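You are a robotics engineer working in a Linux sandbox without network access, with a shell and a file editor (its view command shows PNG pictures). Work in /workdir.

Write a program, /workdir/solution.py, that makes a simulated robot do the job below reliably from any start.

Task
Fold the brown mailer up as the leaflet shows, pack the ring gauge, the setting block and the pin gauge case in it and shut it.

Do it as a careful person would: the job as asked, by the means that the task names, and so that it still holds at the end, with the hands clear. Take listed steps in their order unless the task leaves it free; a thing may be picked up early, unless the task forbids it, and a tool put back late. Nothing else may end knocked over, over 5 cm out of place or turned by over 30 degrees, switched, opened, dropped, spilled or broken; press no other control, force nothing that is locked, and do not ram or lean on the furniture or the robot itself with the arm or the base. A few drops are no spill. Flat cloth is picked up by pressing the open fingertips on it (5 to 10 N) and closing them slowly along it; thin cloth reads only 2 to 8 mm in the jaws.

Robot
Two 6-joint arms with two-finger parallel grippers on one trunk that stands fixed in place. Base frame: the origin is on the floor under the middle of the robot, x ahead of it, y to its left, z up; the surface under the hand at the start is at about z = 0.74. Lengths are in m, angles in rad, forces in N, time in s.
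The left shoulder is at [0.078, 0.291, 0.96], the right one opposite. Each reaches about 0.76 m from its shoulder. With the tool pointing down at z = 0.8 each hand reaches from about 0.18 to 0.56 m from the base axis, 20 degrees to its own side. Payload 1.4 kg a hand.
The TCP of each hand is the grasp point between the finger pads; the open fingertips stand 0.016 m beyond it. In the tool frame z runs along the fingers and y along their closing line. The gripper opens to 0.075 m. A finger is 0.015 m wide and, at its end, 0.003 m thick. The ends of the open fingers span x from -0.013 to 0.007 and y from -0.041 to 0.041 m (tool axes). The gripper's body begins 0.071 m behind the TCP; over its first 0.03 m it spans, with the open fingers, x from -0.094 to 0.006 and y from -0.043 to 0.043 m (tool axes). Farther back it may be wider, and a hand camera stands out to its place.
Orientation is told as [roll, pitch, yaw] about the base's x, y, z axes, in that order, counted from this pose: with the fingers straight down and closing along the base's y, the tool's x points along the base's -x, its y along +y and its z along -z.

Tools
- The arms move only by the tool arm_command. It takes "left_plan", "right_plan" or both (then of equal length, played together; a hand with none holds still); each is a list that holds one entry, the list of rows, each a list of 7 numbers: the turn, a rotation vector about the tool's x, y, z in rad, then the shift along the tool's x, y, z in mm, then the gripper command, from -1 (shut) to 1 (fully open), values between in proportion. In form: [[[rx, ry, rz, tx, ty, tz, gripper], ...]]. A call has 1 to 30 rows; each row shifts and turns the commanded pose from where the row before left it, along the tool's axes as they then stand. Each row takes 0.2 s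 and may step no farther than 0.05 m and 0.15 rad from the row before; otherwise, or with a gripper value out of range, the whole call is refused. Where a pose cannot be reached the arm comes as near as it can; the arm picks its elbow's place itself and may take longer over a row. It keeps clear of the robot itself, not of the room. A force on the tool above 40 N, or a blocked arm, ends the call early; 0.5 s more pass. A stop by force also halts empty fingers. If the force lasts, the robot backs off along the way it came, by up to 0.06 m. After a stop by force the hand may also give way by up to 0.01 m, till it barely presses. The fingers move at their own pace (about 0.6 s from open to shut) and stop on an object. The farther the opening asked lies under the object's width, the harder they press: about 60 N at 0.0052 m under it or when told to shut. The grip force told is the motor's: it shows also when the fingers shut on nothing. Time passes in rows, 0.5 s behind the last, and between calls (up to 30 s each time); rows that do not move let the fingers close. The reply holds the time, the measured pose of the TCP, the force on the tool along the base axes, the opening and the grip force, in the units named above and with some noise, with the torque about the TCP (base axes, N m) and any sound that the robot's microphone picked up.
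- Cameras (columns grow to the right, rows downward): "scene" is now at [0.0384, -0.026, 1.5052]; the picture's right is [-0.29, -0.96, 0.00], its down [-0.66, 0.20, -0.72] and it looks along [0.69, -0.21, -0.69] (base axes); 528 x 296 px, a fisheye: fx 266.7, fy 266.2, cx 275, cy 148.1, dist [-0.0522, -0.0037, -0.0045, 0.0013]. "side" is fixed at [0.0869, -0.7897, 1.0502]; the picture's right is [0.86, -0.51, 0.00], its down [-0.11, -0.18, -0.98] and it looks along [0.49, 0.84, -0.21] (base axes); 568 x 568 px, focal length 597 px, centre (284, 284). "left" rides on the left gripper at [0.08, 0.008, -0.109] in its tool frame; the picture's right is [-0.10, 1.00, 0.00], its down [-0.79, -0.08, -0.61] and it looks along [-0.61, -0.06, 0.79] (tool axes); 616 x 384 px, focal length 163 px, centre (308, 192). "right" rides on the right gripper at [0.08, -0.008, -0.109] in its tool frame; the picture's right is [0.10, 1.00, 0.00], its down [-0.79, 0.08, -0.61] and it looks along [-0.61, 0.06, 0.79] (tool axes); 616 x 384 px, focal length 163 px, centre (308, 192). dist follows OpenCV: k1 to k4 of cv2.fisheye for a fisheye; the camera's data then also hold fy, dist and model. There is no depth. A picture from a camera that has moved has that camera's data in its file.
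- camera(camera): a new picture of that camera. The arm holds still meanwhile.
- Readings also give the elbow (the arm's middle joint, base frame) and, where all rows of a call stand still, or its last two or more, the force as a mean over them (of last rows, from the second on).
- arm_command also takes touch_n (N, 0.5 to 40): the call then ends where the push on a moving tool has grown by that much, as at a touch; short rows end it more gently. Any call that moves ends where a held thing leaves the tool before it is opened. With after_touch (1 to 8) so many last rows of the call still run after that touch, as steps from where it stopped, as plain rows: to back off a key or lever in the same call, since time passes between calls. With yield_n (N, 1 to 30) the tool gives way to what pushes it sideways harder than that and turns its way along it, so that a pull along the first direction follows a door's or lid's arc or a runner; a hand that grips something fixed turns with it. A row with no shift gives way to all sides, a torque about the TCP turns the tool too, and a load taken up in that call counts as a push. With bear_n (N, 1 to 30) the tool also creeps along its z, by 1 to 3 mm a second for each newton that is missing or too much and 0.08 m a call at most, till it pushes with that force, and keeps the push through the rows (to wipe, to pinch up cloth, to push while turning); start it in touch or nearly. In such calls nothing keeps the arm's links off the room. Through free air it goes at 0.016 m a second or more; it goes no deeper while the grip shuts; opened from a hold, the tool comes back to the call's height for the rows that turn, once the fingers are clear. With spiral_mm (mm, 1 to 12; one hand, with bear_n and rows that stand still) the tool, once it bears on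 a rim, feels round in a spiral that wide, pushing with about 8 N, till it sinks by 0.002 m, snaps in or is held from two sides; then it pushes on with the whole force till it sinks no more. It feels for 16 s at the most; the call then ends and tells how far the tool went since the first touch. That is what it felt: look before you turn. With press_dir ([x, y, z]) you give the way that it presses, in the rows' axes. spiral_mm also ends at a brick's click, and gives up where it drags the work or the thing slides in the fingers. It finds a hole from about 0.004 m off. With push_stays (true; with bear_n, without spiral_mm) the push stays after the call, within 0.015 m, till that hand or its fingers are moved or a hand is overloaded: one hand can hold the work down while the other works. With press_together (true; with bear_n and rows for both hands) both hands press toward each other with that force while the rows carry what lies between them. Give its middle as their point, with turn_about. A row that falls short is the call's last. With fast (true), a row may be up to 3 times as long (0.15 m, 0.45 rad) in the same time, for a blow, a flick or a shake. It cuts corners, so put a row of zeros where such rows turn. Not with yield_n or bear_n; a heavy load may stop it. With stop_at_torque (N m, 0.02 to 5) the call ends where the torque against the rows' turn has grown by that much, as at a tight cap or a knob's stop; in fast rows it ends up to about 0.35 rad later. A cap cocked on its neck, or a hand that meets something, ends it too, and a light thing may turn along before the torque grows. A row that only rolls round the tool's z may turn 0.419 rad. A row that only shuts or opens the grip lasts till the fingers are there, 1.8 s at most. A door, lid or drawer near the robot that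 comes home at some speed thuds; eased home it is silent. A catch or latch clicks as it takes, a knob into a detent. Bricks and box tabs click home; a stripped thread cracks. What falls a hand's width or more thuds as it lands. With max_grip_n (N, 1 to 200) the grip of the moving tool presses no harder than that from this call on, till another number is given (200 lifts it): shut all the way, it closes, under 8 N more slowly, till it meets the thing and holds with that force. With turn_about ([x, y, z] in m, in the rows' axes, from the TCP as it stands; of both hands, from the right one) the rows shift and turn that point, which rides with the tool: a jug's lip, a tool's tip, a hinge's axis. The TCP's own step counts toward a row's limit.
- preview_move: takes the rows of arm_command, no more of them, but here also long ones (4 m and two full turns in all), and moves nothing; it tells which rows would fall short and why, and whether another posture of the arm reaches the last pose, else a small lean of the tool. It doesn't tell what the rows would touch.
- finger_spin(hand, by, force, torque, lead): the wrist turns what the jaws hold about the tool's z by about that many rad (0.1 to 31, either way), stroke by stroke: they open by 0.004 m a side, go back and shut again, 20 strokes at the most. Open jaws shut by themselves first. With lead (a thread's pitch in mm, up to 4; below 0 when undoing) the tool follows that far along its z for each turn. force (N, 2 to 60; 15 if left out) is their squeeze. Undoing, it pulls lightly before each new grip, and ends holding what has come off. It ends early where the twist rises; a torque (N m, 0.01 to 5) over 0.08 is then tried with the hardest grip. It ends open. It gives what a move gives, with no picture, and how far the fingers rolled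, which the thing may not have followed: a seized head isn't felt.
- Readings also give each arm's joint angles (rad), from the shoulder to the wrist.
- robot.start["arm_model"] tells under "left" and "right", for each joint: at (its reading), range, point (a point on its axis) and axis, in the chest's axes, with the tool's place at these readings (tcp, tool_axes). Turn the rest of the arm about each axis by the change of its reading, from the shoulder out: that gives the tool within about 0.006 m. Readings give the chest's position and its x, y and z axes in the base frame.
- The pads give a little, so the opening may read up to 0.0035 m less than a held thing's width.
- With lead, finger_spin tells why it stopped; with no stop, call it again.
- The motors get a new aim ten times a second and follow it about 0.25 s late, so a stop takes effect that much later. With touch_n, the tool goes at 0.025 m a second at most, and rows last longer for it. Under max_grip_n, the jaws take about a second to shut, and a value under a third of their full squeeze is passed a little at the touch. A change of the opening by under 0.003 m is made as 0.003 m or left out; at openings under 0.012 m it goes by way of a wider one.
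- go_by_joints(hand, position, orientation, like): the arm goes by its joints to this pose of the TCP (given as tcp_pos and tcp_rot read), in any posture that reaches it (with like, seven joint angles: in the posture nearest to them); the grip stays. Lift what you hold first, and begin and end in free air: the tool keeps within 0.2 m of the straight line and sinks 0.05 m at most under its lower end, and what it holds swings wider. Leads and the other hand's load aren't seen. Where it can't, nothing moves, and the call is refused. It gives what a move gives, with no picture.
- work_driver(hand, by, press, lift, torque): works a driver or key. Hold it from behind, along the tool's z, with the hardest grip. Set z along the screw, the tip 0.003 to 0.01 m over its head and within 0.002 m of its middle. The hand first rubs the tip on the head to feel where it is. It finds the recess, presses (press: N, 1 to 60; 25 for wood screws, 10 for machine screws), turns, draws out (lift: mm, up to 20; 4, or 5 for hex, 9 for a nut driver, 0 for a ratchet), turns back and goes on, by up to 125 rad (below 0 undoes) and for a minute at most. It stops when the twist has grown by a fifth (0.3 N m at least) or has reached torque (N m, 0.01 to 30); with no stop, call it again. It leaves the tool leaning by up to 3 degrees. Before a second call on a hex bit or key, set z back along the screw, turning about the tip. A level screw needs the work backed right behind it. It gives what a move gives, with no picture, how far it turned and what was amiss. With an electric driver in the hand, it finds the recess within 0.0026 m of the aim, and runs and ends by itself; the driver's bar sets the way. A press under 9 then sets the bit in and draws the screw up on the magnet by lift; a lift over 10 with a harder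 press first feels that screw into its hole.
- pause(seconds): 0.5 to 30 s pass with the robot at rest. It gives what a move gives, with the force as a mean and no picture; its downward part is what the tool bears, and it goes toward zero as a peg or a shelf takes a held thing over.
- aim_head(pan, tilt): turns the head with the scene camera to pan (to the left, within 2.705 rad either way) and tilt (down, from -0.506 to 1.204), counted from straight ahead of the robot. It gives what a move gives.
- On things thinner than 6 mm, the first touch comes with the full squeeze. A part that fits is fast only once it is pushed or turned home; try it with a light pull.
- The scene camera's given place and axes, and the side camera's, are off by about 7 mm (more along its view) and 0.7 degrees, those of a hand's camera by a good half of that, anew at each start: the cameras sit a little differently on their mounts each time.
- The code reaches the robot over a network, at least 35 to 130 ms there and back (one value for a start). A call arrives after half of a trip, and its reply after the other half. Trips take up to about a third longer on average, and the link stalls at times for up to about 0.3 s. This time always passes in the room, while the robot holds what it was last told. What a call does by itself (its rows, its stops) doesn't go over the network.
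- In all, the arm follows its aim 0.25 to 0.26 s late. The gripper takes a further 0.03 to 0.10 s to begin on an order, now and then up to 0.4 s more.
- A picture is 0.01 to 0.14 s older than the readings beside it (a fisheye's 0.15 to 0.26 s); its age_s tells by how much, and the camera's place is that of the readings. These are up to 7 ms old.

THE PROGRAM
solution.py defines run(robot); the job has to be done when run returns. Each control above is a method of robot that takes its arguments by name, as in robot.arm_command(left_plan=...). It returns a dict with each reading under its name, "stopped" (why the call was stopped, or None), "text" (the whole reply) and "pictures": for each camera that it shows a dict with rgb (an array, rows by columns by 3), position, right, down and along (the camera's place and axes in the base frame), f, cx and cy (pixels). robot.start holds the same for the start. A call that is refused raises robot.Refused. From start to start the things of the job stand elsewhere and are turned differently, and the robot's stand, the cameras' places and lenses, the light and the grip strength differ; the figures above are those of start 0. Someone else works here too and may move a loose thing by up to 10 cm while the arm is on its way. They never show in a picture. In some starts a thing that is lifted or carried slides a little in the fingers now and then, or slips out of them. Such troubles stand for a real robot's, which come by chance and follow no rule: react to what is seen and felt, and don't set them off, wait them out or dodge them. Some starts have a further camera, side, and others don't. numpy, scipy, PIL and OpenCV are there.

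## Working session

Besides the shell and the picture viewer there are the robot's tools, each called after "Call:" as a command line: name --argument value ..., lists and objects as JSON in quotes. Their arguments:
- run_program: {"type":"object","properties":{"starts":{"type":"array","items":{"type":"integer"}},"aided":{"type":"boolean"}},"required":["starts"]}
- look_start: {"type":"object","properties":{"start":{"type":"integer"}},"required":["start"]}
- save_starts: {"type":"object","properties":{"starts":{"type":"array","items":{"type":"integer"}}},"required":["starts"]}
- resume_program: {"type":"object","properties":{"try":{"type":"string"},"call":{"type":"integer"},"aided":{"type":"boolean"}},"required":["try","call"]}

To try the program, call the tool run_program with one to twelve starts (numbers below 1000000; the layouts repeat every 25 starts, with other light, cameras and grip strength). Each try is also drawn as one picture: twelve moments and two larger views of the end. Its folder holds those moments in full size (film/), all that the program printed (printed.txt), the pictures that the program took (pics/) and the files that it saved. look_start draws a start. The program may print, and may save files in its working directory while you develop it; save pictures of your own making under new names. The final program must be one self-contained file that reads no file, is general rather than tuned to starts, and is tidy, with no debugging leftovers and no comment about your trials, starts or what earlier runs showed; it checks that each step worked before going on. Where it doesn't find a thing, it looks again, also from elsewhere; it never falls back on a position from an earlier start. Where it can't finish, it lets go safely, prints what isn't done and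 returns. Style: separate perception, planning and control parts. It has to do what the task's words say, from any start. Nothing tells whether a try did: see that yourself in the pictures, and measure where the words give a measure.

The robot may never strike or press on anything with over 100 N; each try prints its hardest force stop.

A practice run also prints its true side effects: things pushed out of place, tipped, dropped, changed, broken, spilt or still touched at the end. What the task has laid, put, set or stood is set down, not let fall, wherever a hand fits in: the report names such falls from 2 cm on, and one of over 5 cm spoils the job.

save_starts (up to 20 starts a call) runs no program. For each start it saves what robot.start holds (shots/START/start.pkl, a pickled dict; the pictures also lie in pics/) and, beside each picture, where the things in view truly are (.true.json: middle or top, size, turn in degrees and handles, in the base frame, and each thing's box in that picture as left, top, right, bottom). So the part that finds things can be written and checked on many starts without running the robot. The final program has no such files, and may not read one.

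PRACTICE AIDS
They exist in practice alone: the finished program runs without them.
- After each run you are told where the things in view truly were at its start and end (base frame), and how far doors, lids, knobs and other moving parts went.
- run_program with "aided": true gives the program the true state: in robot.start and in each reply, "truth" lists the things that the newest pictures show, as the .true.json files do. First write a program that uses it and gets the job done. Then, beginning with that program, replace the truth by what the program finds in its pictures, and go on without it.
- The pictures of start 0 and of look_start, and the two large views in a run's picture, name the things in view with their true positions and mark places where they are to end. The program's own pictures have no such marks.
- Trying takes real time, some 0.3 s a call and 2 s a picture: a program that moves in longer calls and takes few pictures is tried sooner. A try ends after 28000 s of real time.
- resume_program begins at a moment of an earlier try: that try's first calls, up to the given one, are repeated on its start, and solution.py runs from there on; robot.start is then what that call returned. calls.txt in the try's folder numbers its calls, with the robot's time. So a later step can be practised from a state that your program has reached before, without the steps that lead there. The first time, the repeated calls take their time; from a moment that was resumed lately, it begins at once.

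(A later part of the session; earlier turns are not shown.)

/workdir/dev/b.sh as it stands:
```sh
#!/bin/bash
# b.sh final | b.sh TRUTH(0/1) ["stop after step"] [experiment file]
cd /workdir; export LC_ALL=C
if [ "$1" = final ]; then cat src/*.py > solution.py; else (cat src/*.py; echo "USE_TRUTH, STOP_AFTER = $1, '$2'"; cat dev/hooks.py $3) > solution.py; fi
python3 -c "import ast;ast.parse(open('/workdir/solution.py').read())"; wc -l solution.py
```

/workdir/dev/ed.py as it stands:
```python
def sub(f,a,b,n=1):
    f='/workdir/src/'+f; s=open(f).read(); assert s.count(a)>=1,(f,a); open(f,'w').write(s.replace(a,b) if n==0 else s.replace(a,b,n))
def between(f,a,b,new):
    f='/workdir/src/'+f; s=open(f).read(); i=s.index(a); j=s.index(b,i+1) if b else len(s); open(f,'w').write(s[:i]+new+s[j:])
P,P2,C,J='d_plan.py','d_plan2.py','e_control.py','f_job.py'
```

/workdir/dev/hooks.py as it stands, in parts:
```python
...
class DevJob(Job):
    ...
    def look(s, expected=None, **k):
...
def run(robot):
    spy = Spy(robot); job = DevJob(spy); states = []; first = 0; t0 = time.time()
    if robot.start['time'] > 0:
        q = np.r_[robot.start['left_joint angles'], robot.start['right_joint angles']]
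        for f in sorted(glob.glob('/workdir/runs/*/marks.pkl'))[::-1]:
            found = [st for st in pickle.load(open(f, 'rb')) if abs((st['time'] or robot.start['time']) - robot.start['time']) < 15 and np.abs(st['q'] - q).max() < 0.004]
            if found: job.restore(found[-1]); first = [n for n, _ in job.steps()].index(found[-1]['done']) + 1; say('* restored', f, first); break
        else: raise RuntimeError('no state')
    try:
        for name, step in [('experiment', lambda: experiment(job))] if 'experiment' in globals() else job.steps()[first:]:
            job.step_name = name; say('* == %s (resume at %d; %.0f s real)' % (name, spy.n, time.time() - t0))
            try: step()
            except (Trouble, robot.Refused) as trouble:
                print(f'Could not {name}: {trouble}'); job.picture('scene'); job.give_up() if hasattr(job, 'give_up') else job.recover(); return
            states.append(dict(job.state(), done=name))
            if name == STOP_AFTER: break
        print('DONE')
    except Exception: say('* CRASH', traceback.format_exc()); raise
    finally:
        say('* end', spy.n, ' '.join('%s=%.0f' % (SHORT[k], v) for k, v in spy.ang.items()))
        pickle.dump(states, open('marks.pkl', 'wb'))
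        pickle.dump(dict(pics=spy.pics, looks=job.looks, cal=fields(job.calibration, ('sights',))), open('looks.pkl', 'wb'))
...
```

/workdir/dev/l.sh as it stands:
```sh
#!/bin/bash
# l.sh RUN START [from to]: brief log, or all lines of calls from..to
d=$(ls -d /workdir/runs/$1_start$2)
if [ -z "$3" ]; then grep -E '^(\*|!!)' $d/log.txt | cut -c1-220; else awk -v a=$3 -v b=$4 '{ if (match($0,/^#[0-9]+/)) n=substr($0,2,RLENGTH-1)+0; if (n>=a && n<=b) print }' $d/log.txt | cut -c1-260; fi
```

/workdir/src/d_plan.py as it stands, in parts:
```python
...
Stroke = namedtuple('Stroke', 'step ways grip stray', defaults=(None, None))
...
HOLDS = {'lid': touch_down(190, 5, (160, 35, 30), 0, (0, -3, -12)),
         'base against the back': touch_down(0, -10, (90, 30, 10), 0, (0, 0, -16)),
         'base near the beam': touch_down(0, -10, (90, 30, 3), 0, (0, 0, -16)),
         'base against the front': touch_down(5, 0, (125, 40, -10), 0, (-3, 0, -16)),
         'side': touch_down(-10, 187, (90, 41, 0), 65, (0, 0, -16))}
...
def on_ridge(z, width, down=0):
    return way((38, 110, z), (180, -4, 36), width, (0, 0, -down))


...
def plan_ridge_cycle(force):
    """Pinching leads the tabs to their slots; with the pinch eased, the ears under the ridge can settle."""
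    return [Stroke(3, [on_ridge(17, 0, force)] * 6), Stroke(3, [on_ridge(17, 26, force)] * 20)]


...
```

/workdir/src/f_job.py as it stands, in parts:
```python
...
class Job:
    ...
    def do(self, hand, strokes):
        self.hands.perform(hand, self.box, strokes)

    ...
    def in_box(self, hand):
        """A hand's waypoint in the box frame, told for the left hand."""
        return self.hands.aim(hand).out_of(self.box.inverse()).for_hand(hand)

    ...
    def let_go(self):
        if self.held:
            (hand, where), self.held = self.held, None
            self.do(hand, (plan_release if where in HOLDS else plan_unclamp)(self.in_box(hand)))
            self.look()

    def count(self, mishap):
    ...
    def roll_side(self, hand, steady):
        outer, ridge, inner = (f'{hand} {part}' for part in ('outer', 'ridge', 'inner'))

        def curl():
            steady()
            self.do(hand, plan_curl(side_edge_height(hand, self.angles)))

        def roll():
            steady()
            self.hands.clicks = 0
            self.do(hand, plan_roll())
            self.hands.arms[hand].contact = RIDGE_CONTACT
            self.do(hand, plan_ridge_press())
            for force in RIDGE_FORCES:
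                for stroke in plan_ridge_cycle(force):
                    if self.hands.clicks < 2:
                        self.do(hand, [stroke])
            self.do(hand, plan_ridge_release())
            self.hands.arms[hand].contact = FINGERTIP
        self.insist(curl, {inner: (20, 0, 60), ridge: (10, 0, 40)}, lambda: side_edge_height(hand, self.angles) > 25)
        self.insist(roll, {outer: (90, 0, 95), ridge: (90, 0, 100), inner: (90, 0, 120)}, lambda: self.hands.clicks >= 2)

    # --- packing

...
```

Call:
run_program --starts '[1,5,18,7]' --aided true

```text
start 1: the program ran to its end; ended at 1874 s after 446 calls; force stops 0; side effects: none; picture: runs/106_start1/film.png
truly, at the start (base frame, m): brown mailer middle [0.306, 0.0, 0.741], turned -108.0 degrees; ring gauge middle [0.392, 0.327, 0.748], turned -48.0 degrees; brown mailer inside top [0.309, -0.001, 0.743], turned -108.0 degrees; setting block middle [0.501, 0.241, 0.748], turned -22.0 degrees; pin gauge case middle [0.315, -0.308, 0.748], turned 179.0 degrees; brown mailer right outer wall middle [0.262, -0.132, 0.741], turned to -0.0 degrees (shut 90.0, open 0.0); brown mailer right back ear middle [0.357, -0.151, 0.741], turned to 0.0 degrees (shut 90.0, open 0.0); brown mailer right wall top middle [0.249, -0.17, 0.741], turned to 0.0 degrees (shut 90.0, open 0.0); brown mailer right inner wall middle [0.237, -0.208, 0.741], turned to 0.0 degrees (shut 90.0, open 0.0); brown mailer left inner wall middle [0.374, 0.208, 0.741], turned to 0.0 degrees (shut 90.0, open 0.0); brown mailer left wall top middle [0.362, 0.171, 0.741], turned to 0.0 degrees (shut 90.0, open 0.0); brown mailer back wall middle [0.399, -0.03, 0.741], turned to -0.0 degrees (shut 90.0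, open 0.0); brown mailer left outer wall middle [0.35, 0.133, 0.741], turned to 0.0 degrees (shut 90.0, open 0.0); brown mailer right front ear middle [0.174, -0.09, 0.741], turned to -0.0 degrees (shut 90.0, open 0.0); brown mailer left front ear middle [0.254, 0.152, 0.741], turned to -0.0 degrees (shut 90.0, open 0.0); brown mailer right lid wing middle [0.453, -0.174, 0.741], turned to 0.0 degrees (shut 90.0, open 0.0)
truly, at the end (base frame, m): brown mailer middle [0.387, 0.011, 0.741], turned -89.0 degrees; ring gauge middle [0.377, 0.386, 0.748], turned -34.0 degrees; brown mailer inside top [0.391, 0.011, 0.743], turned -89.0 degrees; setting block middle [0.49, 0.389, 0.748], turned 11.0 degrees; pin gauge case middle [0.351, -0.374, 0.748], turned 166.0 degrees; brown mailer right inner wall middle [0.389, -0.154, 0.794], turned to 58.5 degrees (shut 90.0, open 0.0); brown mailer right wall top middle [0.389, -0.166, 0.758], turned to 42.7 degrees (shut 90.0, open 0.0); brown mailer right lid wing middle [0.471, -0.107, 0.871], turned to -1.7 degrees (shut 90.0, open 0.0); brown mailer left lid wing middle [0.467, 0.131, 0.872], turned to 2.0 degrees (shut 90.0, open 0.0); brown mailer left wall top middle [0.386, 0.111, 0.815], turned to 79.4 degrees (shut 90.0, open 0.0); brown mailer right outer wall middle [0.389, -0.128, 0.749], turned to 11.2 degrees (shut 90.0, open 0.0); brown mailer left outer wall middle [0.386, 0.115, 0.778], turned to 89.7 degrees (shut 90.0, open 0.0); brown mailer right back ear middle [0.422, -0.089, 0.777], turned to 87.9 degrees (shut 90.0, open 0.0); brown mailer right front ear middle [0.355, -0.088, 0.776], turned to 92.3 degrees (shut 90.0, open 0.0); brown mailer left inner wall middle [0.386, 0.108, 0.78], turned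 to 100.0 degrees (shut 90.0, open 0.0); brown mailer left front ear middle [0.353, 0.111, 0.776], turned to 89.6 degrees (shut 90.0, open 0.0)
truly, parts that move: brown mailer right outer wall turns from 90 (shut) to 0 (open) degrees: -0 at the start, -0.5 to 90.4 on the way, 11.2 at the end; brown mailer right back ear turns from 90 (shut) to 0 (open) degrees: 0 at the start, -27.8 to 172 on the way, 87.9 at the end; brown mailer right wall top turns from 90 (shut) to 0 (open) degrees: 0 at the start, -0.8 to 89.5 on the way, 42.7 at the end; brown mailer right inner wall turns from 90 (shut) to 0 (open) degrees: 0 at the start, 0 to 125.2 on the way, 58.5 at the end; brown mailer left inner wall turns from 90 (shut) to 0 (open) degrees: 0 at the start, -0.1 to 124.6 on the way, 100 at the end; brown mailer left wall top turns from 90 (shut) to 0 (open) degrees: 0 at the start, -0.8 to 80.5 on the way, 79.4 at the end; brown mailer back wall turns from 90 (shut) to 0 (open) degrees: -0 at the start, -0 to 148.3 on the way, 89.4 at the end; brown mailer left outer wall turns from 90 (shut) to 0 (open) degrees: 0 at the start, -0.4 to 90.4 on the way, 89.7 at the end
Could not lock the right side wall: 3 tries did not do it, right outer at 8, right ridge at 15, right inner at 90

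start 5: the program ran to its end; ended at 948 s after 441 calls; force stops 0; side effects: none; picture: runs/106_start5/film.png
truly, at the start (base frame, m): brown mailer middle [0.328, -0.159, 0.741], turned -73.0 degrees; ring gauge middle [0.256, 0.138, 0.748], turned -80.0 degrees; brown mailer inside top [0.331, -0.158, 0.743], turned -73.0 degrees; setting block middle [0.552, 0.188, 0.748], turned -123.0 degrees; pin gauge case middle [0.271, -0.491, 0.748], turned 21.0 degrees; brown mailer left inner wall middle [0.265, 0.051, 0.741], turned to 0.0 degrees (shut 90.0, open 0.0); brown mailer left wall top middle [0.276, 0.014, 0.741], turned to 0.0 degrees (shut 90.0, open 0.0); brown mailer left outer wall middle [0.288, -0.025, 0.741], turned to -0.0 degrees (shut 90.0, open 0.0); brown mailer left front ear middle [0.199, -0.064, 0.741], turned to -0.0 degrees (shut 90.0, open 0.0); brown mailer left back ear middle [0.384, -0.009, 0.741], turned to 0.0 degrees (shut 90.0, open 0.0); brown mailer right front ear middle [0.271, -0.309, 0.741], turned to -0.0 degrees (shut 90.0, open 0.0); brown mailer right outer wall middle [0.367, -0.293, 0.741], turned to 0.0 degrees (shut 90.0, open 0.0); brown mailer front wall middle [0.234, -0.187, 0.741], turned to 0.0 degrees (shut 90.0, open 0.0); brown mailer right wall top middle [0.379, -0.331, 0.741], turned to 0.0 degrees (shut 90.0, open 0.0); brown mailer right inner wall middle [0.39, -0.369, 0.741], turned to 0.0 degrees (shut 90.0, open 0.0); brown mailer right back ear middle [0.457, -0.254, 0.741], turned to 0.0 degrees (shut 90.0, open 0.0)
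truly, at the end (base frame, m): brown mailer middle [0.38, -0.065, 0.741], turned -91.0 degrees; ring gauge middle [0.385, -0.014, 0.751], turned -63.0 degrees; brown mailer inside top [0.384, -0.065, 0.743], turned -91.0 degrees; setting block middle [0.382, -0.068, 0.751], turned 179.0 degrees; pin gauge case middle [0.38, -0.116, 0.751], turned -1.0 degrees; brown mailer left wall top middle [0.382, 0.035, 0.815], turned to 83.6 degrees (shut 90.0, open 0.0); brown mailer right wall top middle [0.378, -0.166, 0.814], turned to 92.6 degrees (shut 90.0, open 0.0); brown mailer left outer wall middle [0.382, 0.038, 0.778], turned to 89.7 degrees (shut 90.0, open 0.0); brown mailer right outer wall middle [0.378, -0.169, 0.778], turned to 89.6 degrees (shut 90.0, open 0.0); brown mailer left front ear middle [0.348, 0.035, 0.777], turned to 89.6 degrees (shut 90.0, open 0.0); brown mailer left inner wall middle [0.382, 0.031, 0.779], turned to 95.8 degrees (shut 90.0, open 0.0); brown mailer right front ear middle [0.344, -0.165, 0.777], turned to 89.6 degrees (shut 90.0, open 0.0); brown mailer right inner wall middle [0.378, -0.162, 0.778], turned to 86.9 degrees (shut 90.0, open 0.0); brown mailer left back ear middle [0.415, 0.034, 0.776], turned to 89.6 degrees (shut 90.0, open 0.0); brown mailer left lid wing middle [0.383, 0.021, 0.785], turned to 102.0 degrees (shut 90.0, open 0.0); brown mailer lid middle [0.381, -0.065, 0.812], turned to 91.5 degrees (shut 90.0, open 0.0)
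truly, parts that move: brown mailer left inner wall turns from 90 (shut) to 0 (open) degrees: 0 at the start, 0 to 122.6 on the way, 95.8 at the end; brown mailer left wall top turns from 90 (shut) to 0 (open) degrees: 0 at the start, -0.9 to 86.3 on the way, 83.6 at the end; brown mailer left outer wall turns from 90 (shut) to 0 (open) degrees: -0 at the start, -0 to 90.4 on the way, 89.7 at the end; brown mailer left front ear turns from 90 (shut) to 0 (open) degrees: -0 at the start, -12.3 to 172 on the way, 89.6 at the end; brown mailer left back ear turns from 90 (shut) to 0 (open) degrees: 0 at the start, -28.1 to 172 on the way, 89.6 at the end; brown mailer right front ear turns from 90 (shut) to 0 (open) degrees: -0 at the start, -12.3 to 172 on the way, 89.6 at the end; brown mailer right outer wall turns from 90 (shut) to 0 (open) degrees: 0 at the start, -0.5 to 90.3 on the way, 89.6 at the end; brown mailer front wall turns from 90 (shut) to 0 (open) degrees: 0 at the start, 0 to 143.2 on the way, 89.3 at the end
setting block [ 4. -2.  3.]
ring gauge None
pin gauge case [ 11. -52.   3.]
DONE

start 18: the program ran to its end; ended at 983 s after 448 calls; force stops 0; side effects: none; picture: runs/106_start18/film.png
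truly, at the start (base frame, m): brown mailer middle [0.253, 0.026, 0.741], turned -96.0 degrees; ring gauge middle [0.449, 0.208, 0.748], turned -2.0 degrees; brown mailer inside top [0.257, 0.026, 0.743], turned -96.0 degrees; setting block middle [0.383, 0.268, 0.748], turned 110.0 degrees; pin gauge case middle [0.441, -0.376, 0.748], turned 38.0 degrees; brown mailer right back ear middle [0.336, -0.111, 0.741], turned to 0.0 degrees (shut 90.0, open 0.0); brown mailer left back ear middle [0.363, 0.143, 0.741], turned to 0.0 degrees (shut 90.0, open 0.0); brown mailer right outer wall middle [0.239, -0.113, 0.741], turned to -0.0 degrees (shut 90.0, open 0.0); brown mailer right wall top middle [0.234, -0.153, 0.741], turned to 0.0 degrees (shut 90.0, open 0.0); brown mailer left wall top middle [0.272, 0.205, 0.741], turned to 0.0 degrees (shut 90.0, open 0.0); brown mailer left outer wall middle [0.268, 0.165, 0.741], turned to 0.0 degrees (shut 90.0, open 0.0); brown mailer right inner wall middle [0.23, -0.192, 0.741], turned to 0.0 degrees (shut 90.0, open 0.0); brown mailer left inner wall middle [0.276, 0.244, 0.741], turned to 0.0 degrees (shut 90.0, open 0.0); brown mailer left lid wing middle [0.459, 0.124, 0.741], turned to 0.0 degrees (shut 90.0, open 0.0); brown mailer right lid wing middle [0.434, -0.113, 0.741], turned to 0.0 degrees (shut 90.0, open 0.0); brown mailer back wall middle [0.351, 0.016, 0.741], turned to -0.0 degrees (shut 90.0, open 0.0)
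truly, at the end (base frame, m): brown mailer middle [0.396, -0.003, 0.741], turned -91.0 degrees; ring gauge middle [0.395, 0.047, 0.751], turned 6.0 degrees; brown mailer inside top [0.4, -0.003, 0.743], turned -91.0 degrees; setting block middle [0.406, -0.003, 0.751], turned 178.0 degrees; brown mailer left wall top middle [0.398, 0.098, 0.815], turned to 77.2 degrees (shut 90.0, open 0.0); brown mailer right wall top middle [0.393, -0.103, 0.814], turned to 91.8 degrees (shut 90.0, open 0.0); brown mailer left outer wall middle [0.398, 0.101, 0.778], turned to 89.7 degrees (shut 90.0, open 0.0); brown mailer right outer wall middle [0.393, -0.106, 0.778], turned to 89.6 degrees (shut 90.0, open 0.0); brown mailer left inner wall middle [0.398, 0.094, 0.78], turned to 102.1 degrees (shut 90.0, open 0.0); brown mailer left front ear middle [0.364, 0.098, 0.777], turned to 89.6 degrees (shut 90.0, open 0.0); brown mailer right front ear middle [0.359, -0.102, 0.777], turned to 89.6 degrees (shut 90.0, open 0.0); brown mailer left back ear middle [0.431, 0.097, 0.776], turned to 89.6 degrees (shut 90.0, open 0.0); brown mailer right back ear middle [0.426, -0.103, 0.776], turned to 89.6 degrees (shut 90.0, open 0.0); brown mailer right lid wing middle [0.395, -0.092, 0.785], turned to 95.7 degrees (shut 90.0, open 0.0); brown mailer left lid wing middle [0.399, 0.083, 0.786], turned to 103.2 degrees (shut 90.0, open 0.0); brown mailer lid middle [0.396, -0.003, 0.812], turned to 91.5 degrees (shut 90.0, open 0.0)
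truly, parts that move: brown mailer right back ear turns from 90 (shut) to 0 (open) degrees: 0 at the start, -24.8 to 172 on the way, 89.6 at the end; brown mailer left back ear turns from 90 (shut) to 0 (open) degrees: 0 at the start, -24.8 to 172 on the way, 89.6 at the end; brown mailer right outer wall turns from 90 (shut) to 0 (open) degrees: -0 at the start, -6 to 90.3 on the way, 89.6 at the end; brown mailer right wall top turns from 90 (shut) to 0 (open) degrees: 0 at the start, -0.7 to 99.8 on the way, 91.8 at the end; brown mailer left wall top turns from 90 (shut) to 0 (open) degrees: 0 at the start, -0.6 to 80.5 on the way, 77.2 at the end; brown mailer left outer wall turns from 90 (shut) to 0 (open) degrees: 0 at the start, 0 to 90.4 on the way, 89.7 at the end; brown mailer right inner wall turns from 90 (shut) to 0 (open) degrees: 0 at the start, 0 to 110.3 on the way, 87.6 at the end; brown mailer left inner wall turns from 90 (shut) to 0 (open) degrees: 0 at the start, 0 to 124.1 on the way, 102.1 at the end
setting block [ 9. -2.  3.]
ring gauge None
Trying again: a gauge slipped out of the fingers
pin gauge case [ 20. -49.   3.]
DONE

start 7: the program ran to its end; ended at 1158 s after 399 calls; force stops 0; side effects: none; picture: runs/106_start7/film.png
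truly, at the start (base frame, m): brown mailer middle [0.375, -0.025, 0.741], turned -79.0 degrees; ring gauge middle [0.448, 0.342, 0.748], turned -44.0 degrees; brown mailer inside top [0.379, -0.024, 0.743], turned -79.0 degrees; setting block middle [0.659, 0.227, 0.748], turned 126.0 degrees; pin gauge case middle [0.626, -0.335, 0.748], turned -178.0 degrees; brown mailer left wall top middle [0.34, 0.152, 0.741], turned to 0.0 degrees (shut 90.0, open 0.0); brown mailer left inner wall middle [0.333, 0.19, 0.741], turned to 0.0 degrees (shut 90.0, open 0.0); brown mailer left outer wall middle [0.348, 0.113, 0.741], turned to 0.0 degrees (shut 90.0, open 0.0); brown mailer left front ear middle [0.256, 0.082, 0.741], turned to -0.0 degrees (shut 90.0, open 0.0); brown mailer front wall middle [0.279, -0.043, 0.741], turned to 0.0 degrees (shut 90.0, open 0.0); brown mailer left back ear middle [0.445, 0.119, 0.741], turned to 0.0 degrees (shut 90.0, open 0.0); brown mailer right front ear middle [0.304, -0.168, 0.741], turned to -0.0 degrees (shut 90.0, open 0.0); brown mailer right outer wall middle [0.402, -0.162, 0.741], turned to -0.0 degrees (shut 90.0, open 0.0); brown mailer right wall top middle [0.409, -0.201, 0.741], turned to 0.0 degrees (shut 90.0, open 0.0); brown mailer back wall middle [0.471, -0.006, 0.741], turned to -0.0 degrees (shut 90.0, open 0.0); brown mailer left lid wing middle [0.543, 0.13, 0.741], turned to 0.0 degrees (shut 90.0, open 0.0)
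truly, at the end (base frame, m): brown mailer middle [0.393, 0.007, 0.742], turned -91.0 degrees; ring gauge middle [0.448, 0.342, 0.748], turned -44.0 degrees; brown mailer inside top [0.397, 0.007, 0.743], turned -91.0 degrees; setting block middle [0.639, 0.321, 0.748], turned -177.0 degrees; pin gauge case middle [0.626, -0.335, 0.748], turned -178.0 degrees; brown mailer right inner wall middle [0.388, -0.212, 0.742], turned to 0.6 degrees (shut 90.0, open 0.0); brown mailer left wall top middle [0.397, 0.183, 0.758], turned to 66.5 degrees (shut 90.0, open 0.0); brown mailer right wall top middle [0.389, -0.173, 0.742], turned to -0.6 degrees (shut 90.0, open 0.0); brown mailer left inner wall middle [0.396, 0.148, 0.756], turned to 110.8 degrees (shut 90.0, open 0.0); brown mailer right outer wall middle [0.39, -0.133, 0.742], turned to 0.0 degrees (shut 90.0, open 0.0); brown mailer left outer wall middle [0.396, 0.146, 0.748], turned to 10.0 degrees (shut 90.0, open 0.0); brown mailer right front ear middle [0.35, -0.092, 0.781], turned to 89.5 degrees (shut 90.0, open 0.0); brown mailer right back ear middle [0.44, -0.095, 0.785], turned to 89.5 degrees (shut 90.0, open 0.0); brown mailer left back ear middle [0.445, 0.11, 0.785], turned to 81.3 degrees (shut 90.0, open 0.0); brown mailer left front ear middle [0.355, 0.107, 0.781], turned to 91.5 degrees (shut 90.0, open 0.0); brown mailer left lid wing middle [0.526, 0.123, 0.853], turned to 2.3 degrees (shut 90.0, open 0.0)
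truly, parts that move: brown mailer left wall top turns from 90 (shut) to 0 (open) degrees: 0 at the start, -0.7 to 83.9 on the way, 66.5 at the end; brown mailer left inner wall turns from 90 (shut) to 0 (open) degrees: 0 at the start, 0 to 125.3 on the way, 110.8 at the end; brown mailer left outer wall turns from 90 (shut) to 0 (open) degrees: 0 at the start, -0.4 to 90.5 on the way, 10 at the end; brown mailer left front ear turns from 90 (shut) to 0 (open) degrees: -0 at the start, -13.2 to 172 on the way, 91.5 at the end; brown mailer front wall turns from 90 (shut) to 0 (open) degrees: 0 at the start, 0 to 143.6 on the way, 79.7 at the end; brown mailer left back ear turns from 90 (shut) to 0 (open) degrees: 0 at the start, -26.9 to 172 on the way, 81.3 at the end; brown mailer right front ear turns from 90 (shut) to 0 (open) degrees: -0 at the start, -13.2 to 172 on the way, 89.5 at the end; brown mailer right outer wall turns from 90 (shut) to 0 (open) degrees: -0 at the start, -5.6 to 2.4 on the way, 0 at the end
Trying again: a gauge slipped out of the fingers
Could not lock the left side wall: 3 tries did not do it, left outer at 8, left ridge at 95, left inner at 91
```

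```bash
cd /workdir; for s in 1 7; do echo "=== $s"; dev/l.sh 106 $s | awk '/lock the left/{p=1} p' | cut -c1-180 | head -24; done; grep -n "lock the" runs/106_start*/log.txt | grep == | cut -c1-120
```

```text
=== 1
* == lock the left side wall (resume at 279; 585 s real)
* look #283 1s box (386 2 0) err(2 1 0) B=92/79 Lfe=102/91
* look #293 2s box (386 2 0) err(1 2 0) B=92/79? Lfe=102/91? Lt=10/7 Li=22/24
!! #303 ['heard: click, click']
* look #309 2s box (388 4 0) err(6 2 0) B=92/84? Lfe=102/90 Lo=88/90 Lt=103/80 Li=75/99
* == lock the right side wall (resume at 309; 683 s real)
* look #315 1s box (388 4 0) err(6 2 0) F=79/88 Lfe=102/90 Lt=103/80 Li=75/100
* look #323 2s box (388 4 0) err(6 2 0) F=79/88 Lfe=102/90 Lt=103/80 Li=75/100 Rt=9/5 Ri=13/26
* look #362 2s box (389 4 -1) err(5 3 1) F=79/88 Lfe=102/90 Lt=103/80 Li=75/100 Ro=51/52? Rt=25/49 Ri=90/66
* look #401 2s box (394 3 0) err(3 3 -1) F=79/89 Lfe=102/90 Lt=103/80 Li=75/100 Ro=14/16? Rt=31/52 Ri=90/71
* look #440 2s box (394 4 0) err(3 2 -1) F=79/91 Lfe=102/90 Lt=103/80 Li=75/100 Ro=8/10? Rt=15/43 Ri=90/58
* PRINT Could not lock the right side wall: 3 tries did not do it, right outer at 8, right ridge at 15, right inner at 90
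* end 446 B=89 Lfe=90 Lo=90 Lt=79 Li=100 Rfe=92 Rbe=88 Ro=11 Rt=43 Ri=58 Rw=-2 Lid=-18 Lbe=90 F=91 Lw=2 T=-0
=== 7
* == lock the left side wall (resume at 262; 568 s real)
* look #266 1s box (380 1 0) err(1 -1 0) B=93/78 Lfe=113/91
* look #276 2s box (380 1 0) err(1 -1 0) B=93/78? Lfe=113/91? Lt=10/6 Li=17/25
* look #315 3s box (386 6 -1) err(1 0 -1) B=93/84? Lfe=113/86 Lo=53/51 Lt=30/45 Li=81/66
* look #354 2s box (387 7 -1) err(0 1 0) B=93/72? Lfe=113/91 Lbe=93/81 Lo=9/11 Lt=96/68 Li=90/110
* look #393 2s box (387 9 -1) err(1 2 0) B=93/67? Lfe=113/92 Lbe=93/81 Lo=8/10 Lt=95/66 Li=91/111
* PRINT Could not lock the left side wall: 3 tries did not do it, left outer at 8, left ridge at 95, left inner at 91
* end 399 F=80 B=67 Lfe=92 Lbe=81 Lo=10 Lt=66 Li=111 Lw=2 Rfe=90 Ro=0 Rt=-1 Rbe=90 Ri=1 Lid=-21 T=0 Rw=0
runs/106_start1/log.txt:240:* == lock the left side wall (resume at 279; 585 s real)
runs/106_start1/log.txt:268:* == lock the right side wall (resume at 309; 683 s real)
runs/106_start18/log.txt:237:* == lock the left side wall (resume at 274; 612 s real)
runs/106_start18/log.txt:266:* == lock the right side wall (resume at 305; 719 s real)
runs/106_start5/log.txt:235:* == lock the left side wall (resume at 274; 589 s real)
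runs/106_start5/log.txt:262:* == lock the right side wall (resume at 303; 683 s real)
runs/106_start7/log.txt:225:* == lock the left side wall (resume at 262; 568 s real)
```

```bash
cd /workdir; echo S1; dev/l.sh 106 1 296 340 | grep -v '^\*' | cut -c1-170; echo S7;  dev/l.sh 106 7 279 312 | cut -c1-170
```

```text
S1
#296 | l26 (-2 113 102) e(-3 1 -2) F(-3 3 1) w75   >> Lo=84 Lt=16 Li=42
#297 | l12 (-2 85 50) e(-8 10 -7) F(1 0 3) w66   >> Lfe=89 Lo=89 Lt=24 Li=114
#298 | l17 (6 100 18) e(-11 0 9) F(-6 2 12) w9   >> Lfe=90 Lo=90 Lt=54 Li=125 Lbe=90 box=(387 2 0)
#299 | l4 (12 104 21) e(-9 -10 2) F(-4 -2 2) w31   >> Lt=41 Li=121 F=81
#300 | l7 (38 110 28) e(-8 -12 -1) F(0 -4 -1) w37   >> B=81 Lt=40 Li=122 box=(388 2 0)
#301 | l8 (38 110 17) e(-3 -10 3) F(-1 -2 17) w37   >> Lt=44 Li=120
#302 | l13 (38 110 17) e(-4 -7 1) F(0 1 14) w11   >> B=83 Lt=75 Li=106
#303 | l7 (38 110 17) e(-4 -6 0) F(-2 1 22) w11   >> B=84 Lt=80 Li=101
!! #303 ['heard: click, click']
#304 | l9 (38 110 30) e(-6 2 -2) F(0 -1 -2) w40   >> Li=99 Rt=0 box=(388 4 0)
#305 | l11 (-20 98 105) e(-5 3 -2) F(1 0 -2) w40
#306 | l16 (0 240 120) e(-2 0 -2) F(-2 -1 0) w71
#310 | l16 (-20 100 110) e(-2 1 -3) F(-3 2 0) w40
#311 | l10 (5 100 26) e(-5 3 -2) F(0 -1 1) w20   >> F=88
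#312 | l9 (5 100 26) e(-6 2 -3) F(-1 -1 15) w9   >> Li=100 box=(387 4 0)
#313 | r10 (-15 -190 57) e(-1 3 4) F(1 0 -2) w64   >> box=(388 4 0)
#314 | r7 (0 -240 120) e(2 0 2) F(2 0 -2) w70   >> B=88
#316 | r14 (-12 -240 14) e(-3 0 -3) F(0 1 3) w45
#317 | r14 (-12 -232 6) e(-7 1 0) F(-3 -9 7) w45
#318 | r22 (-12 -166 85) e(-7 6 2) F(0 0 2) w45   >> Rt=6 Ri=29
#319 | r12 (-12 -236 63) e(-1 1 1) F(0 0 -2) w45   >> Rt=5 Ri=26
#320 | r12 (0 -280 120) e(-1 0 0) F(-2 1 -1) w71   >> Lid=-19
#324 | r15 (-2 -268 18) e(0 -1 1) F(-2 2 1) w0
#325 | r3 (-2 -230 16) e(-2 1 -1) F(2 -1 -1) w0   >> Rt=6 Ri=27
#326 | r26 (-2 -113 102) e(-3 -2 -3) F(-1 -1 0) w75   >> Ro=88 Rt=13 Ri=43 box=(388 4 -1)
#327 | r12 (-2 -85 50) e(-7 -10 -8) F(0 1 2) w66   >> Rbe=89 Ro=87 Rt=20 Ri=118
#328 | r17 (6 -100 18) e(-12 -3 3) F(-3 1 8) w8   >> Rfe=90 Rbe=90 Ro=90 Rt=58 Ri=122 box=(388 5 0)
#329 | r4 (12 -104 21) e(-7 3 0) F(0 1 1) w30   >> Rt=46
#330 | r7 (38 -110 28) e(-6 6 -1) F(0 2 0) w36   >> Rt=43 Ri=125
#331 | r8 (38 -110 17) e(-4 6 0) F(-1 1 16) w36   >> Ro=89 Rt=80 Ri=89
#332 | r13 (38 -110 17) e(-3 11 0) F(-1 0 17) w25   >> Ro=90 Rt=76 Ri=94
#333 | r7 (38 -110 17) e(-4 10 -1) F(0 0 22) w25
#334 | r24 (38 -110 17) e(-3 12 -1) F(-1 1 20) w26   >> Ro=89 Rt=83 Ri=85 box=(389 5 -1)
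#335 | r10 (38 -110 17) e(-5 11 -3) F(-2 0 26) w24   >> Ro=90 Rt=79 Ri=89
#336 | r24 (38 -110 17) e(-4 13 -3) F(-2 1 25) w28   >> Rt=88 Ri=76
#337 | r10 (38 -110 17) e(-7 11 -7) F(0 2 28) w27
#338 | r24 (38 -110 17) e(-7 11 -7) F(0 2 28) w27   >> Rt=89
#339 | r10 (38 -110 17) e(-7 11 -7) F(0 2 28) w27
#340 | r24 (38 -110 17) e(-7 11 -7) F(-2 1 28) w27
S7
#279 | l26 (-2 113 102) e(-3 1 -1) F(-1 3 0) w75   >> Lbe=91 Lo=90 Lt=13 Li=36
#280 | l12 (-2 85 50) e(-7 9 -7) F(-1 0 2) w66   >> Lfe=90 Lbe=89 Lt=21 Li=116 box=(380 2 0)
#281 | l17 (6 100 18) e(-9 2 16) F(-7 3 17) w12   >> Lbe=90 Lt=49 Li=125 box=(381 2 0)
#282 | l4 (12 104 21) e(-8 -9 10) F(-7 -1 5) w29   >> Lt=40 Li=117 box=(383 2 0)
#283 | l7 (38 110 28) e(-4 -17 4) F(0 -3 0) w36 a(-3 1 -2)   >> B=80 Lt=39 Li=115 box=(385 3 -1)
#284 | l8 (38 110 17) e(-1 -17 4) F(1 -2 14) w36   >> Lt=40 Li=117
#285 | l13 (38 110 17) e(0 -8 3) F(-1 0 15) w17   >> B=81 Lt=52 Li=122
#286 | l7 (38 110 17) e(-1 -5 1) F(0 0 19) w11   >> B=82 Lt=59 Li=121
#287 | l24 (38 110 17) e(-1 -10 1) F(0 -2 17) w26   >> Lt=62 Li=106 Ro=-5 Rt=2 Ri=2 box=(385 3 -1)t1
#288 | l10 (38 110 17) e(-2 -4 0) F(-4 0 28) w11   >> B=83 Lt=67 Li=113 Ro=0 Rt=-1 Ri=1 box=(386 3 -1)
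#289 | l24 (38 110 17) e(-3 -8 -2) F(-1 -2 22) w26   >> Lfe=89 Lbe=89 Lo=89 Lt=76 Li=93 Ro=-6 Rt=2 Ri=2 box=(386 4 -1)t2
#290 | l10 (38 110 17) e(-5 -6 -5) F(-2 -2 27) w19   >> Lfe=92 Lbe=92 Lo=90 Lt=74 Li=98 Ro=0 Rt=-1 Ri=1 box=(386 4 -1)
#291 | l24 (38 110 17) e(-5 -6 -5) F(-2 -2 24) w25   >> Lfe=89 Lbe=89 Lo=89 Lt=81 Li=88 Ro=-2 Rt=1 box=(386 5 -1)t1
#292 | l10 (38 110 17) e(-4 -7 -5) F(-1 -1 28) w22   >> Lfe=91 Lbe=91 Lo=90 Lt=78 Li=91 Ro=0 Rt=-1 box=(386 5 -1)
#293 | l24 (38 110 17) e(-5 -7 -6) F(-2 -2 26) w26   >> B=84 Lfe=89 Lbe=89 Lo=89 Lt=83 Li=85 Ro=-3 Rt=1 box=(386 5 -1)t1
#294 | l10 (38 110 17) e(-5 -6 -7) F(-2 -2 28) w24   >> Lfe=90 Lbe=90 Lt=82 Li=86 Ro=0 Rt=-1 box=(386 5 -1)
#295 | l24 (38 110 17) e(-5 -7 -7) F(-1 -2 27) w25   >> Lt=84 Li=84
#296 | l10 (38 110 17) e(-5 -7 -7) F(-1 -1 26) w25
#297 | l24 (38 110 17) e(-5 -7 -7) F(0 -3 28) w25   >> Lfe=89 Lbe=89
#298 | l10 (38 110 17) e(-5 -7 -7) F(-2 -3 27) w25
#299 | l24 (38 110 17) e(-5 -7 -7) F(-1 -2 27) w25
#300 | l10 (38 110 17) e(-6 -6 -8) F(-2 -1 27) w25
#301 | l24 (38 110 17) e(-6 -6 -8) F(-1 0 27) w25
#302 | l10 (38 110 17) e(-6 -6 -8) F(-1 0 28) w25
#303 | l24 (38 110 17) e(-6 -6 -8) F(0 -1 29) w25
#304 | l10 (38 110 17) e(-6 -6 -8) F(-1 -1 28) w25
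#305 | l24 (38 110 17) e(-6 -6 -8) F(-1 0 28) w25
#306 | l10 (38 110 17) e(-6 -6 -8) F(-2 -1 28) w25
#307 | l24 (38 110 17) e(-6 -6 -8) F(-2 -1 28) w25
#308 | l10 (38 110 17) e(-5 -6 -8) F(-1 -1 28) w25
#309 | l24 (38 110 17) e(-6 -6 -8) F(0 -1 28) w25
#310 | l11 (38 110 30) e(-4 -4 1) F(0 -1 -3) w40   >> Lt=68 Li=95 Rt=0 box=(386 6 -1)
#311 | l11 (-20 98 105) e(-1 1 -1) F(0 1 -2) w40   >> Lfe=86 Lbe=86 Lo=51 Lt=45 Li=66 Rt=-1
#312 | l16 (0 240 120) e(-1 0 0) F(-2 -1 -1) w70
* look #315 3s box (386 6 -1) err(1 0 -1) B=93/84? Lfe=113/86 Lo=53/51 Lt=30/45 Li=81/66
```

```bash
cd /workdir; PYTHONPATH=dev python3 - <<'EOF'
from ed import *
sub(J, """                for stroke in plan_ridge_cycle(force):
                    if self.hands.clicks < 2:
                        self.do(hand, [stroke])
""", """                self.do(hand, plan_ridge_cycle(force))
                if self.hands.clicks >= 2:
                    break
""")
sub(P, "[Stroke(3, [on_ridge(17, 0, force)] * 6), Stroke(3, [on_ridge(17, 26, force)] * 20)]", "[Stroke(3, [on_ridge(17, 0, force)] * 6, grip=200), Stroke(3, [on_ridge(17, 16, force)] * 15)]")
sub(J, """            self.do(hand, (plan_release if where in HOLDS else plan_unclamp)(self.in_box(hand)))
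            self.look()
""", """            self.do(hand, (plan_release if where in HOLDS else plan_unclamp)(self.in_box(hand)))
            self.look({'front': (78, 55, 95), 'back': (79, 55, 95), 'lid': (-18, -40, 10)} if where == 'ears' else None)
""")
sub(J, """lambda: self.hands.clicks >= 2)
""", """lambda: self.hands.clicks >= 2)
        self.angles.update({part: 90 for part in (outer, ridge, inner, f'{hand} front ear', f'{hand} back ear')}, front=87, back=87)
""")
sub('../dev/hooks.py', "job.step_name = name;", "globals()['FINE'] = name.startswith('lock'); job.step_name = name;")
EOF
dev/b.sh 0 "lock the right side wall"
```

```text
1930 solution.py
```

Call:
resume_program --try "106_start7" --call 262 --aided true

```text
start 7: the program ran to its end; ended at 739 s after 74 calls; force stops 0; side effects: mailer left side is still touched; mailer left inner is still touched; picture: runs/107_start7/film.png
truly, at the start (base frame, m): brown mailer middle [0.375, -0.025, 0.741], turned -79.0 degrees; ring gauge middle [0.448, 0.342, 0.748], turned -44.0 degrees; brown mailer inside top [0.379, -0.024, 0.743], turned -79.0 degrees; setting block middle [0.659, 0.227, 0.748], turned 126.0 degrees; pin gauge case middle [0.626, -0.335, 0.748], turned -178.0 degrees; brown mailer left wall top middle [0.34, 0.152, 0.741], turned to 0.0 degrees (shut 90.0, open 0.0); brown mailer left inner wall middle [0.333, 0.19, 0.741], turned to 0.0 degrees (shut 90.0, open 0.0); brown mailer left outer wall middle [0.348, 0.113, 0.741], turned to 0.0 degrees (shut 90.0, open 0.0); brown mailer left front ear middle [0.256, 0.082, 0.741], turned to -0.0 degrees (shut 90.0, open 0.0); brown mailer front wall middle [0.279, -0.043, 0.741], turned to 0.0 degrees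 (shut 90.0, open 0.0); brown mailer left back ear middle [0.445, 0.119, 0.741], turned to 0.0 degrees (shut 90.0, open 0.0); brown mailer right front ear middle [0.304, -0.168, 0.741], turned to -0.0 degrees (shut 90.0, open 0.0); brown mailer right outer wall middle [0.402, -0.162, 0.741], turned to -0.0 degrees (shut 90.0, open 0.0); brown mailer right wall top middle [0.409, -0.201, 0.741], turned to 0.0 degrees (shut 90.0, open 0.0); brown mailer back wall middle [0.471, -0.006, 0.741], turned to -0.0 degrees (shut 90.0, open 0.0); brown mailer left lid wing middle [0.543, 0.13, 0.741], turned to 0.0 degrees (shut 90.0, open 0.0)
truly, at the end (base frame, m): brown mailer middle [0.392, 0.006, 0.741], turned -90.0 degrees; ring gauge middle [0.448, 0.342, 0.748], turned -44.0 degrees; brown mailer inside top [0.396, 0.006, 0.743], turned -90.0 degrees; setting block middle [0.639, 0.321, 0.748], turned -177.0 degrees; pin gauge case middle [0.626, -0.335, 0.748], turned -178.0 degrees; brown mailer left outer wall middle [0.392, 0.109, 0.778], turned to 90.3 degrees (shut 90.0, open 0.0); brown mailer left inner wall middle [0.392, 0.103, 0.779], turned to 94.7 degrees (shut 90.0, open 0.0); brown mailer left front ear middle [0.357, 0.106, 0.777], turned to 89.8 degrees (shut 90.0, open 0.0); brown mailer left wall top middle [0.392, 0.105, 0.815], turned to 85.7 degrees (shut 90.0, open 0.0); brown mailer left back ear middle [0.427, 0.106, 0.777], turned to 89.8 degrees (shut 90.0, open 0.0); brown mailer front wall middle [0.33, 0.006, 0.778], turned to 88.6 degrees (shut 90.0, open 0.0); brown mailer back wall middle [0.454, 0.006, 0.778], turned to 88.5 degrees (shut 90.0, open 0.0); brown mailer left lid wing middle [0.477, 0.125, 0.871], turned to 2.7 degrees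 (shut 90.0, open 0.0); brown mailer right wall top middle [0.392, -0.094, 0.814], turned to 92.8 degrees (shut 90.0, open 0.0); brown mailer right lid wing middle [0.478, -0.113, 0.87], turned to 0.3 degrees (shut 90.0, open 0.0); brown mailer lid middle [0.478, 0.006, 0.87], turned to -20.7 degrees (shut 90.0, open 0.0)
truly, parts that move: brown mailer left wall top turns from 90 (shut) to 0 (open) degrees: 0 at the start, -0.7 to 86.3 on the way, 85.7 at the end; brown mailer left inner wall turns from 90 (shut) to 0 (open) degrees: 0 at the start, 0 to 123.1 on the way, 94.7 at the end; brown mailer left outer wall turns from 90 (shut) to 0 (open) degrees: 0 at the start, -0.4 to 90.4 on the way, 90.3 at the end; brown mailer left front ear turns from 90 (shut) to 0 (open) degrees: -0 at the start, -13.2 to 172 on the way, 89.8 at the end; brown mailer front wall turns from 90 (shut) to 0 (open) degrees: 0 at the start, 0 to 143.6 on the way, 88.6 at the end; brown mailer left back ear turns from 90 (shut) to 0 (open) degrees: 0 at the start, -26.9 to 172 on the way, 89.8 at the end; brown mailer right front ear turns from 90 (shut) to 0 (open) degrees: -0 at the start, -13.2 to 172 on the way, 89.5 at the end; brown mailer right outer wall turns from 90 (shut) to 0 (open) degrees: -0 at the start, -4.5 to 90.4 on the way, 89.6 at the end
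DONE
```

```bash
cd /workdir; dev/l.sh 107 7 262 345 | grep -E '^\*|!!|38 -?110|6 -?100 18' | cut -c1-190
```

```text
* look #268 2s box (380 1 0) err(1 -1 1) F=78/80? B=77/78? Lid=-22/-21? Lfe=113/91
* look #278 2s box (380 1 0) err(1 -1 1) Lfe=113/91? Lt=10/1 Li=20/32
#283 | l17 (6 100 18) e(-9 -2 19) F(-7 4 17) w18   >> F=80.3 Lo=90.0 Lt=44.5 Li=120.8
#285 | l7 (38 110 28) e(-3 -17 7) F(0 -3 0) w37 a(-3 0 -2)   >> B=79.5 Lt=36.9 Li=116.3 Rbe=90.0 Ri=0.8 box=(384 2 -1)
#286 | l8 (38 110 17) e(1 -18 4) F(1 -2 12) w37 a(-3 -1 -1)   >> B=79.9 Lbe=89.6 Lo=89.9 Lt=37.6 Li=119.1
#287 | l13 (38 110 17) e(1 -11 3) F(-1 1 15) w19   >> B=81.2 Lfe=89.9 Lbe=89.9 Lo=90.3 Lt=49.0 Li=121.7 Ri=0.9
#288 | l7 (38 110 17) e(0 -9 2) F(0 2 21) w9   >> B=81.7 Lfe=90.0 Lbe=90.0 Lo=90.4 Lt=56.6 Li=122.9
#289 | l17 (38 110 17) e(1 -9 2) F(0 -2 18) w16   >> B=82.1 Lfe=89.6 Lbe=89.6 Lo=90.0 Lt=57.8 Li=117.0 Ro=-2.5 Rt=0.8 Ri=1.2 box=(384 2 -1)t1
#290 | l8 (38 110 17) e(-1 -6 0) F(-4 3 27) w9   >> B=82.2 Lfe=90.0 Lbe=90.0 Lo=90.3 Lt=60.0 Li=119.7 Ro=-0.0 Rt=-0.8 Ri=0.9 box=(384 2 -1)
#291 | l17 (38 110 17) e(0 -7 0) F(-1 -1 23) w16   >> B=82.6 Lfe=89.5 Lbe=89.5 Lo=89.8 Lt=65.9 Li=109.4 Ro=-3.7 Rt=1.3 Ri=1.5 box=(384 2 -1)t1
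#292 | l8 (38 110 17) e(-4 -3 -6) F(-3 3 28) w9   >> B=82.8 Lfe=90.0 Lbe=90.0 Lo=90.3 Lt=67.2 Li=112.8 Ro=-0.0 Rt=-0.9 Ri=0.9 box=(384 3 -1)
#293 | l17 (38 110 17) e(-3 -5 -5) F(-2 0 25) w17   >> B=83.0 Lfe=89.5 Lbe=89.5 Lo=89.7 Lt=70.1 Li=106.5 Ro=-3.2 Rt=1.0 Ri=1.4 box=(384 3 -1)t1
#294 | l8 (38 110 17) e(-3 -3 -5) F(-4 3 27) w9   >> Lfe=90.0 Lbe=90.0 Lo=90.4 Lt=68.8 Li=111.2 Ro=-0.0 Rt=-0.8 Ri=0.9 box=(384 3 -1)
#295 | l17 (38 110 17) e(-3 -4 -5) F(-2 0 25) w16   >> Lfe=89.6 Lbe=89.6 Lo=89.8 Lt=69.7 Li=108.7 Ro=-2.5 Rt=0.7 Ri=1.2 box=(384 4 -1)t1
#296 | l8 (38 110 17) e(-4 -3 -6) F(-3 3 28) w9   >> Lfe=90.0 Lbe=90.0 Lo=90.4 Lt=69.4 Li=110.6 Ro=-0.0 Rt=-0.8 Rbe=89.9 Ri=0.9 box=(384 4 -1)
#297 | l17 (38 110 17) e(-3 -3 -6) F(-1 -2 26) w16   >> B=83.2 Lfe=89.6 Lbe=89.6 Lo=89.9 Lt=73.9 Li=105.4 Ro=-4.5 Rt=1.5 Ri=1.8 box=(384 4 -1)t1
#298 | l8 (38 110 17) e(-3 -2 -6) F(-5 6 27) w9   >> B=83.4 Lfe=90.0 Lbe=90.0 Lo=90.4 Lt=75.3 Li=105.0 Ro=0.0 Rt=-0.9 Ri=1.0 box=(384 4 -1)
#299 | l17 (38 110 17) e(-3 -2 -7) F(1 -1 25) w16   >> B=86.7 Lfe=89.5 Lbe=89.5 Lo=89.7 Lt=84.7 Li=95.7 Ro=-3.4 Rt=1.0 Ri=1.6 box=(384 5 -1)t1
!! #299 ['heard: click, click']
#300 | l10 (38 110 30) e(-4 -2 0) F(1 0 -3) w40   >> B=87.0 Lo=89.6 Lt=86.3 Li=93.1 Ro=-0.6 Rt=-0.4 Ri=0.9 box=(384 6 -1)
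* look #305 2s box (384 6 -1) err(-5 1 1) F=78/87? B=77/87? Lfe=113/90 Lo=90/90 Lt=96/86 Li=101/93
* == lock the right side wall (resume at 305; 117 s real)
* look #311 1s box (384 6 -1) err(1 0 1)
* look #319 2s box (384 7 -1) err(1 -1 1) Rt=9/3 Ri=18/28
#324 | r17 (6 -100 18) e(-12 -3 3) F(-4 0 7) w9   >> F=87.8 Rfe=89.9 Ro=90.4 Rt=58.3 Rbe=89.9 box=(385 7 0)
#326 | r7 (38 -110 28) e(-6 6 -3) F(2 3 -1) w36   >> B=87.7 Rfe=89.7 Ro=90.1 Rt=43.2 Rbe=89.7 Ri=124.5
#327 | r8 (38 -110 17) e(-5 7 0) F(-2 0 18) w36   >> Rfe=89.5 Ro=89.1 Rt=82.4 Rbe=89.5 Ri=85.9
#328 | r13 (38 -110 17) e(-5 10 0) F(-2 -1 18) w27   >> B=87.8 Rfe=90.2 Ro=90.3 Rt=77.9 Rbe=90.2 Ri=90.9
#329 | r7 (38 -110 17) e(-4 8 0) F(-4 -5 25) w9   >> B=87.5 Rfe=89.9 Rt=71.6 Rbe=89.9 Ri=108.5 box=(386 8 0)
#330 | r17 (38 -110 17) e(-3 9 -1) F(-2 0 20) w16   >> B=88.3 Rfe=89.6 Ro=89.9 Rt=92.2 Rbe=89.6 Ri=88.2
!! #330 ['heard: click, click']
#331 | r7 (38 -110 30) e(-6 1 -5) F(-1 -1 -1) w40   >> F=88.5 Lo=90.3 Rfe=89.5 Ro=89.6 Rt=92.8 Rbe=89.5 Ri=86.6
* look #336 2s box (386 8 0) err(0 -2 0) Ro=97/90? Rt=103/93 Ri=91/87?
* PRINT DONE
* end 336 F=89 B=88 Lfe=90 Lbe=90 Lo=90 Lt=86 Li=95 Lw=3 Rfe=90 Ro=90 Rt=93 Rbe=90 Ri=87 Lid=-21 T=0 Rw=0
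```

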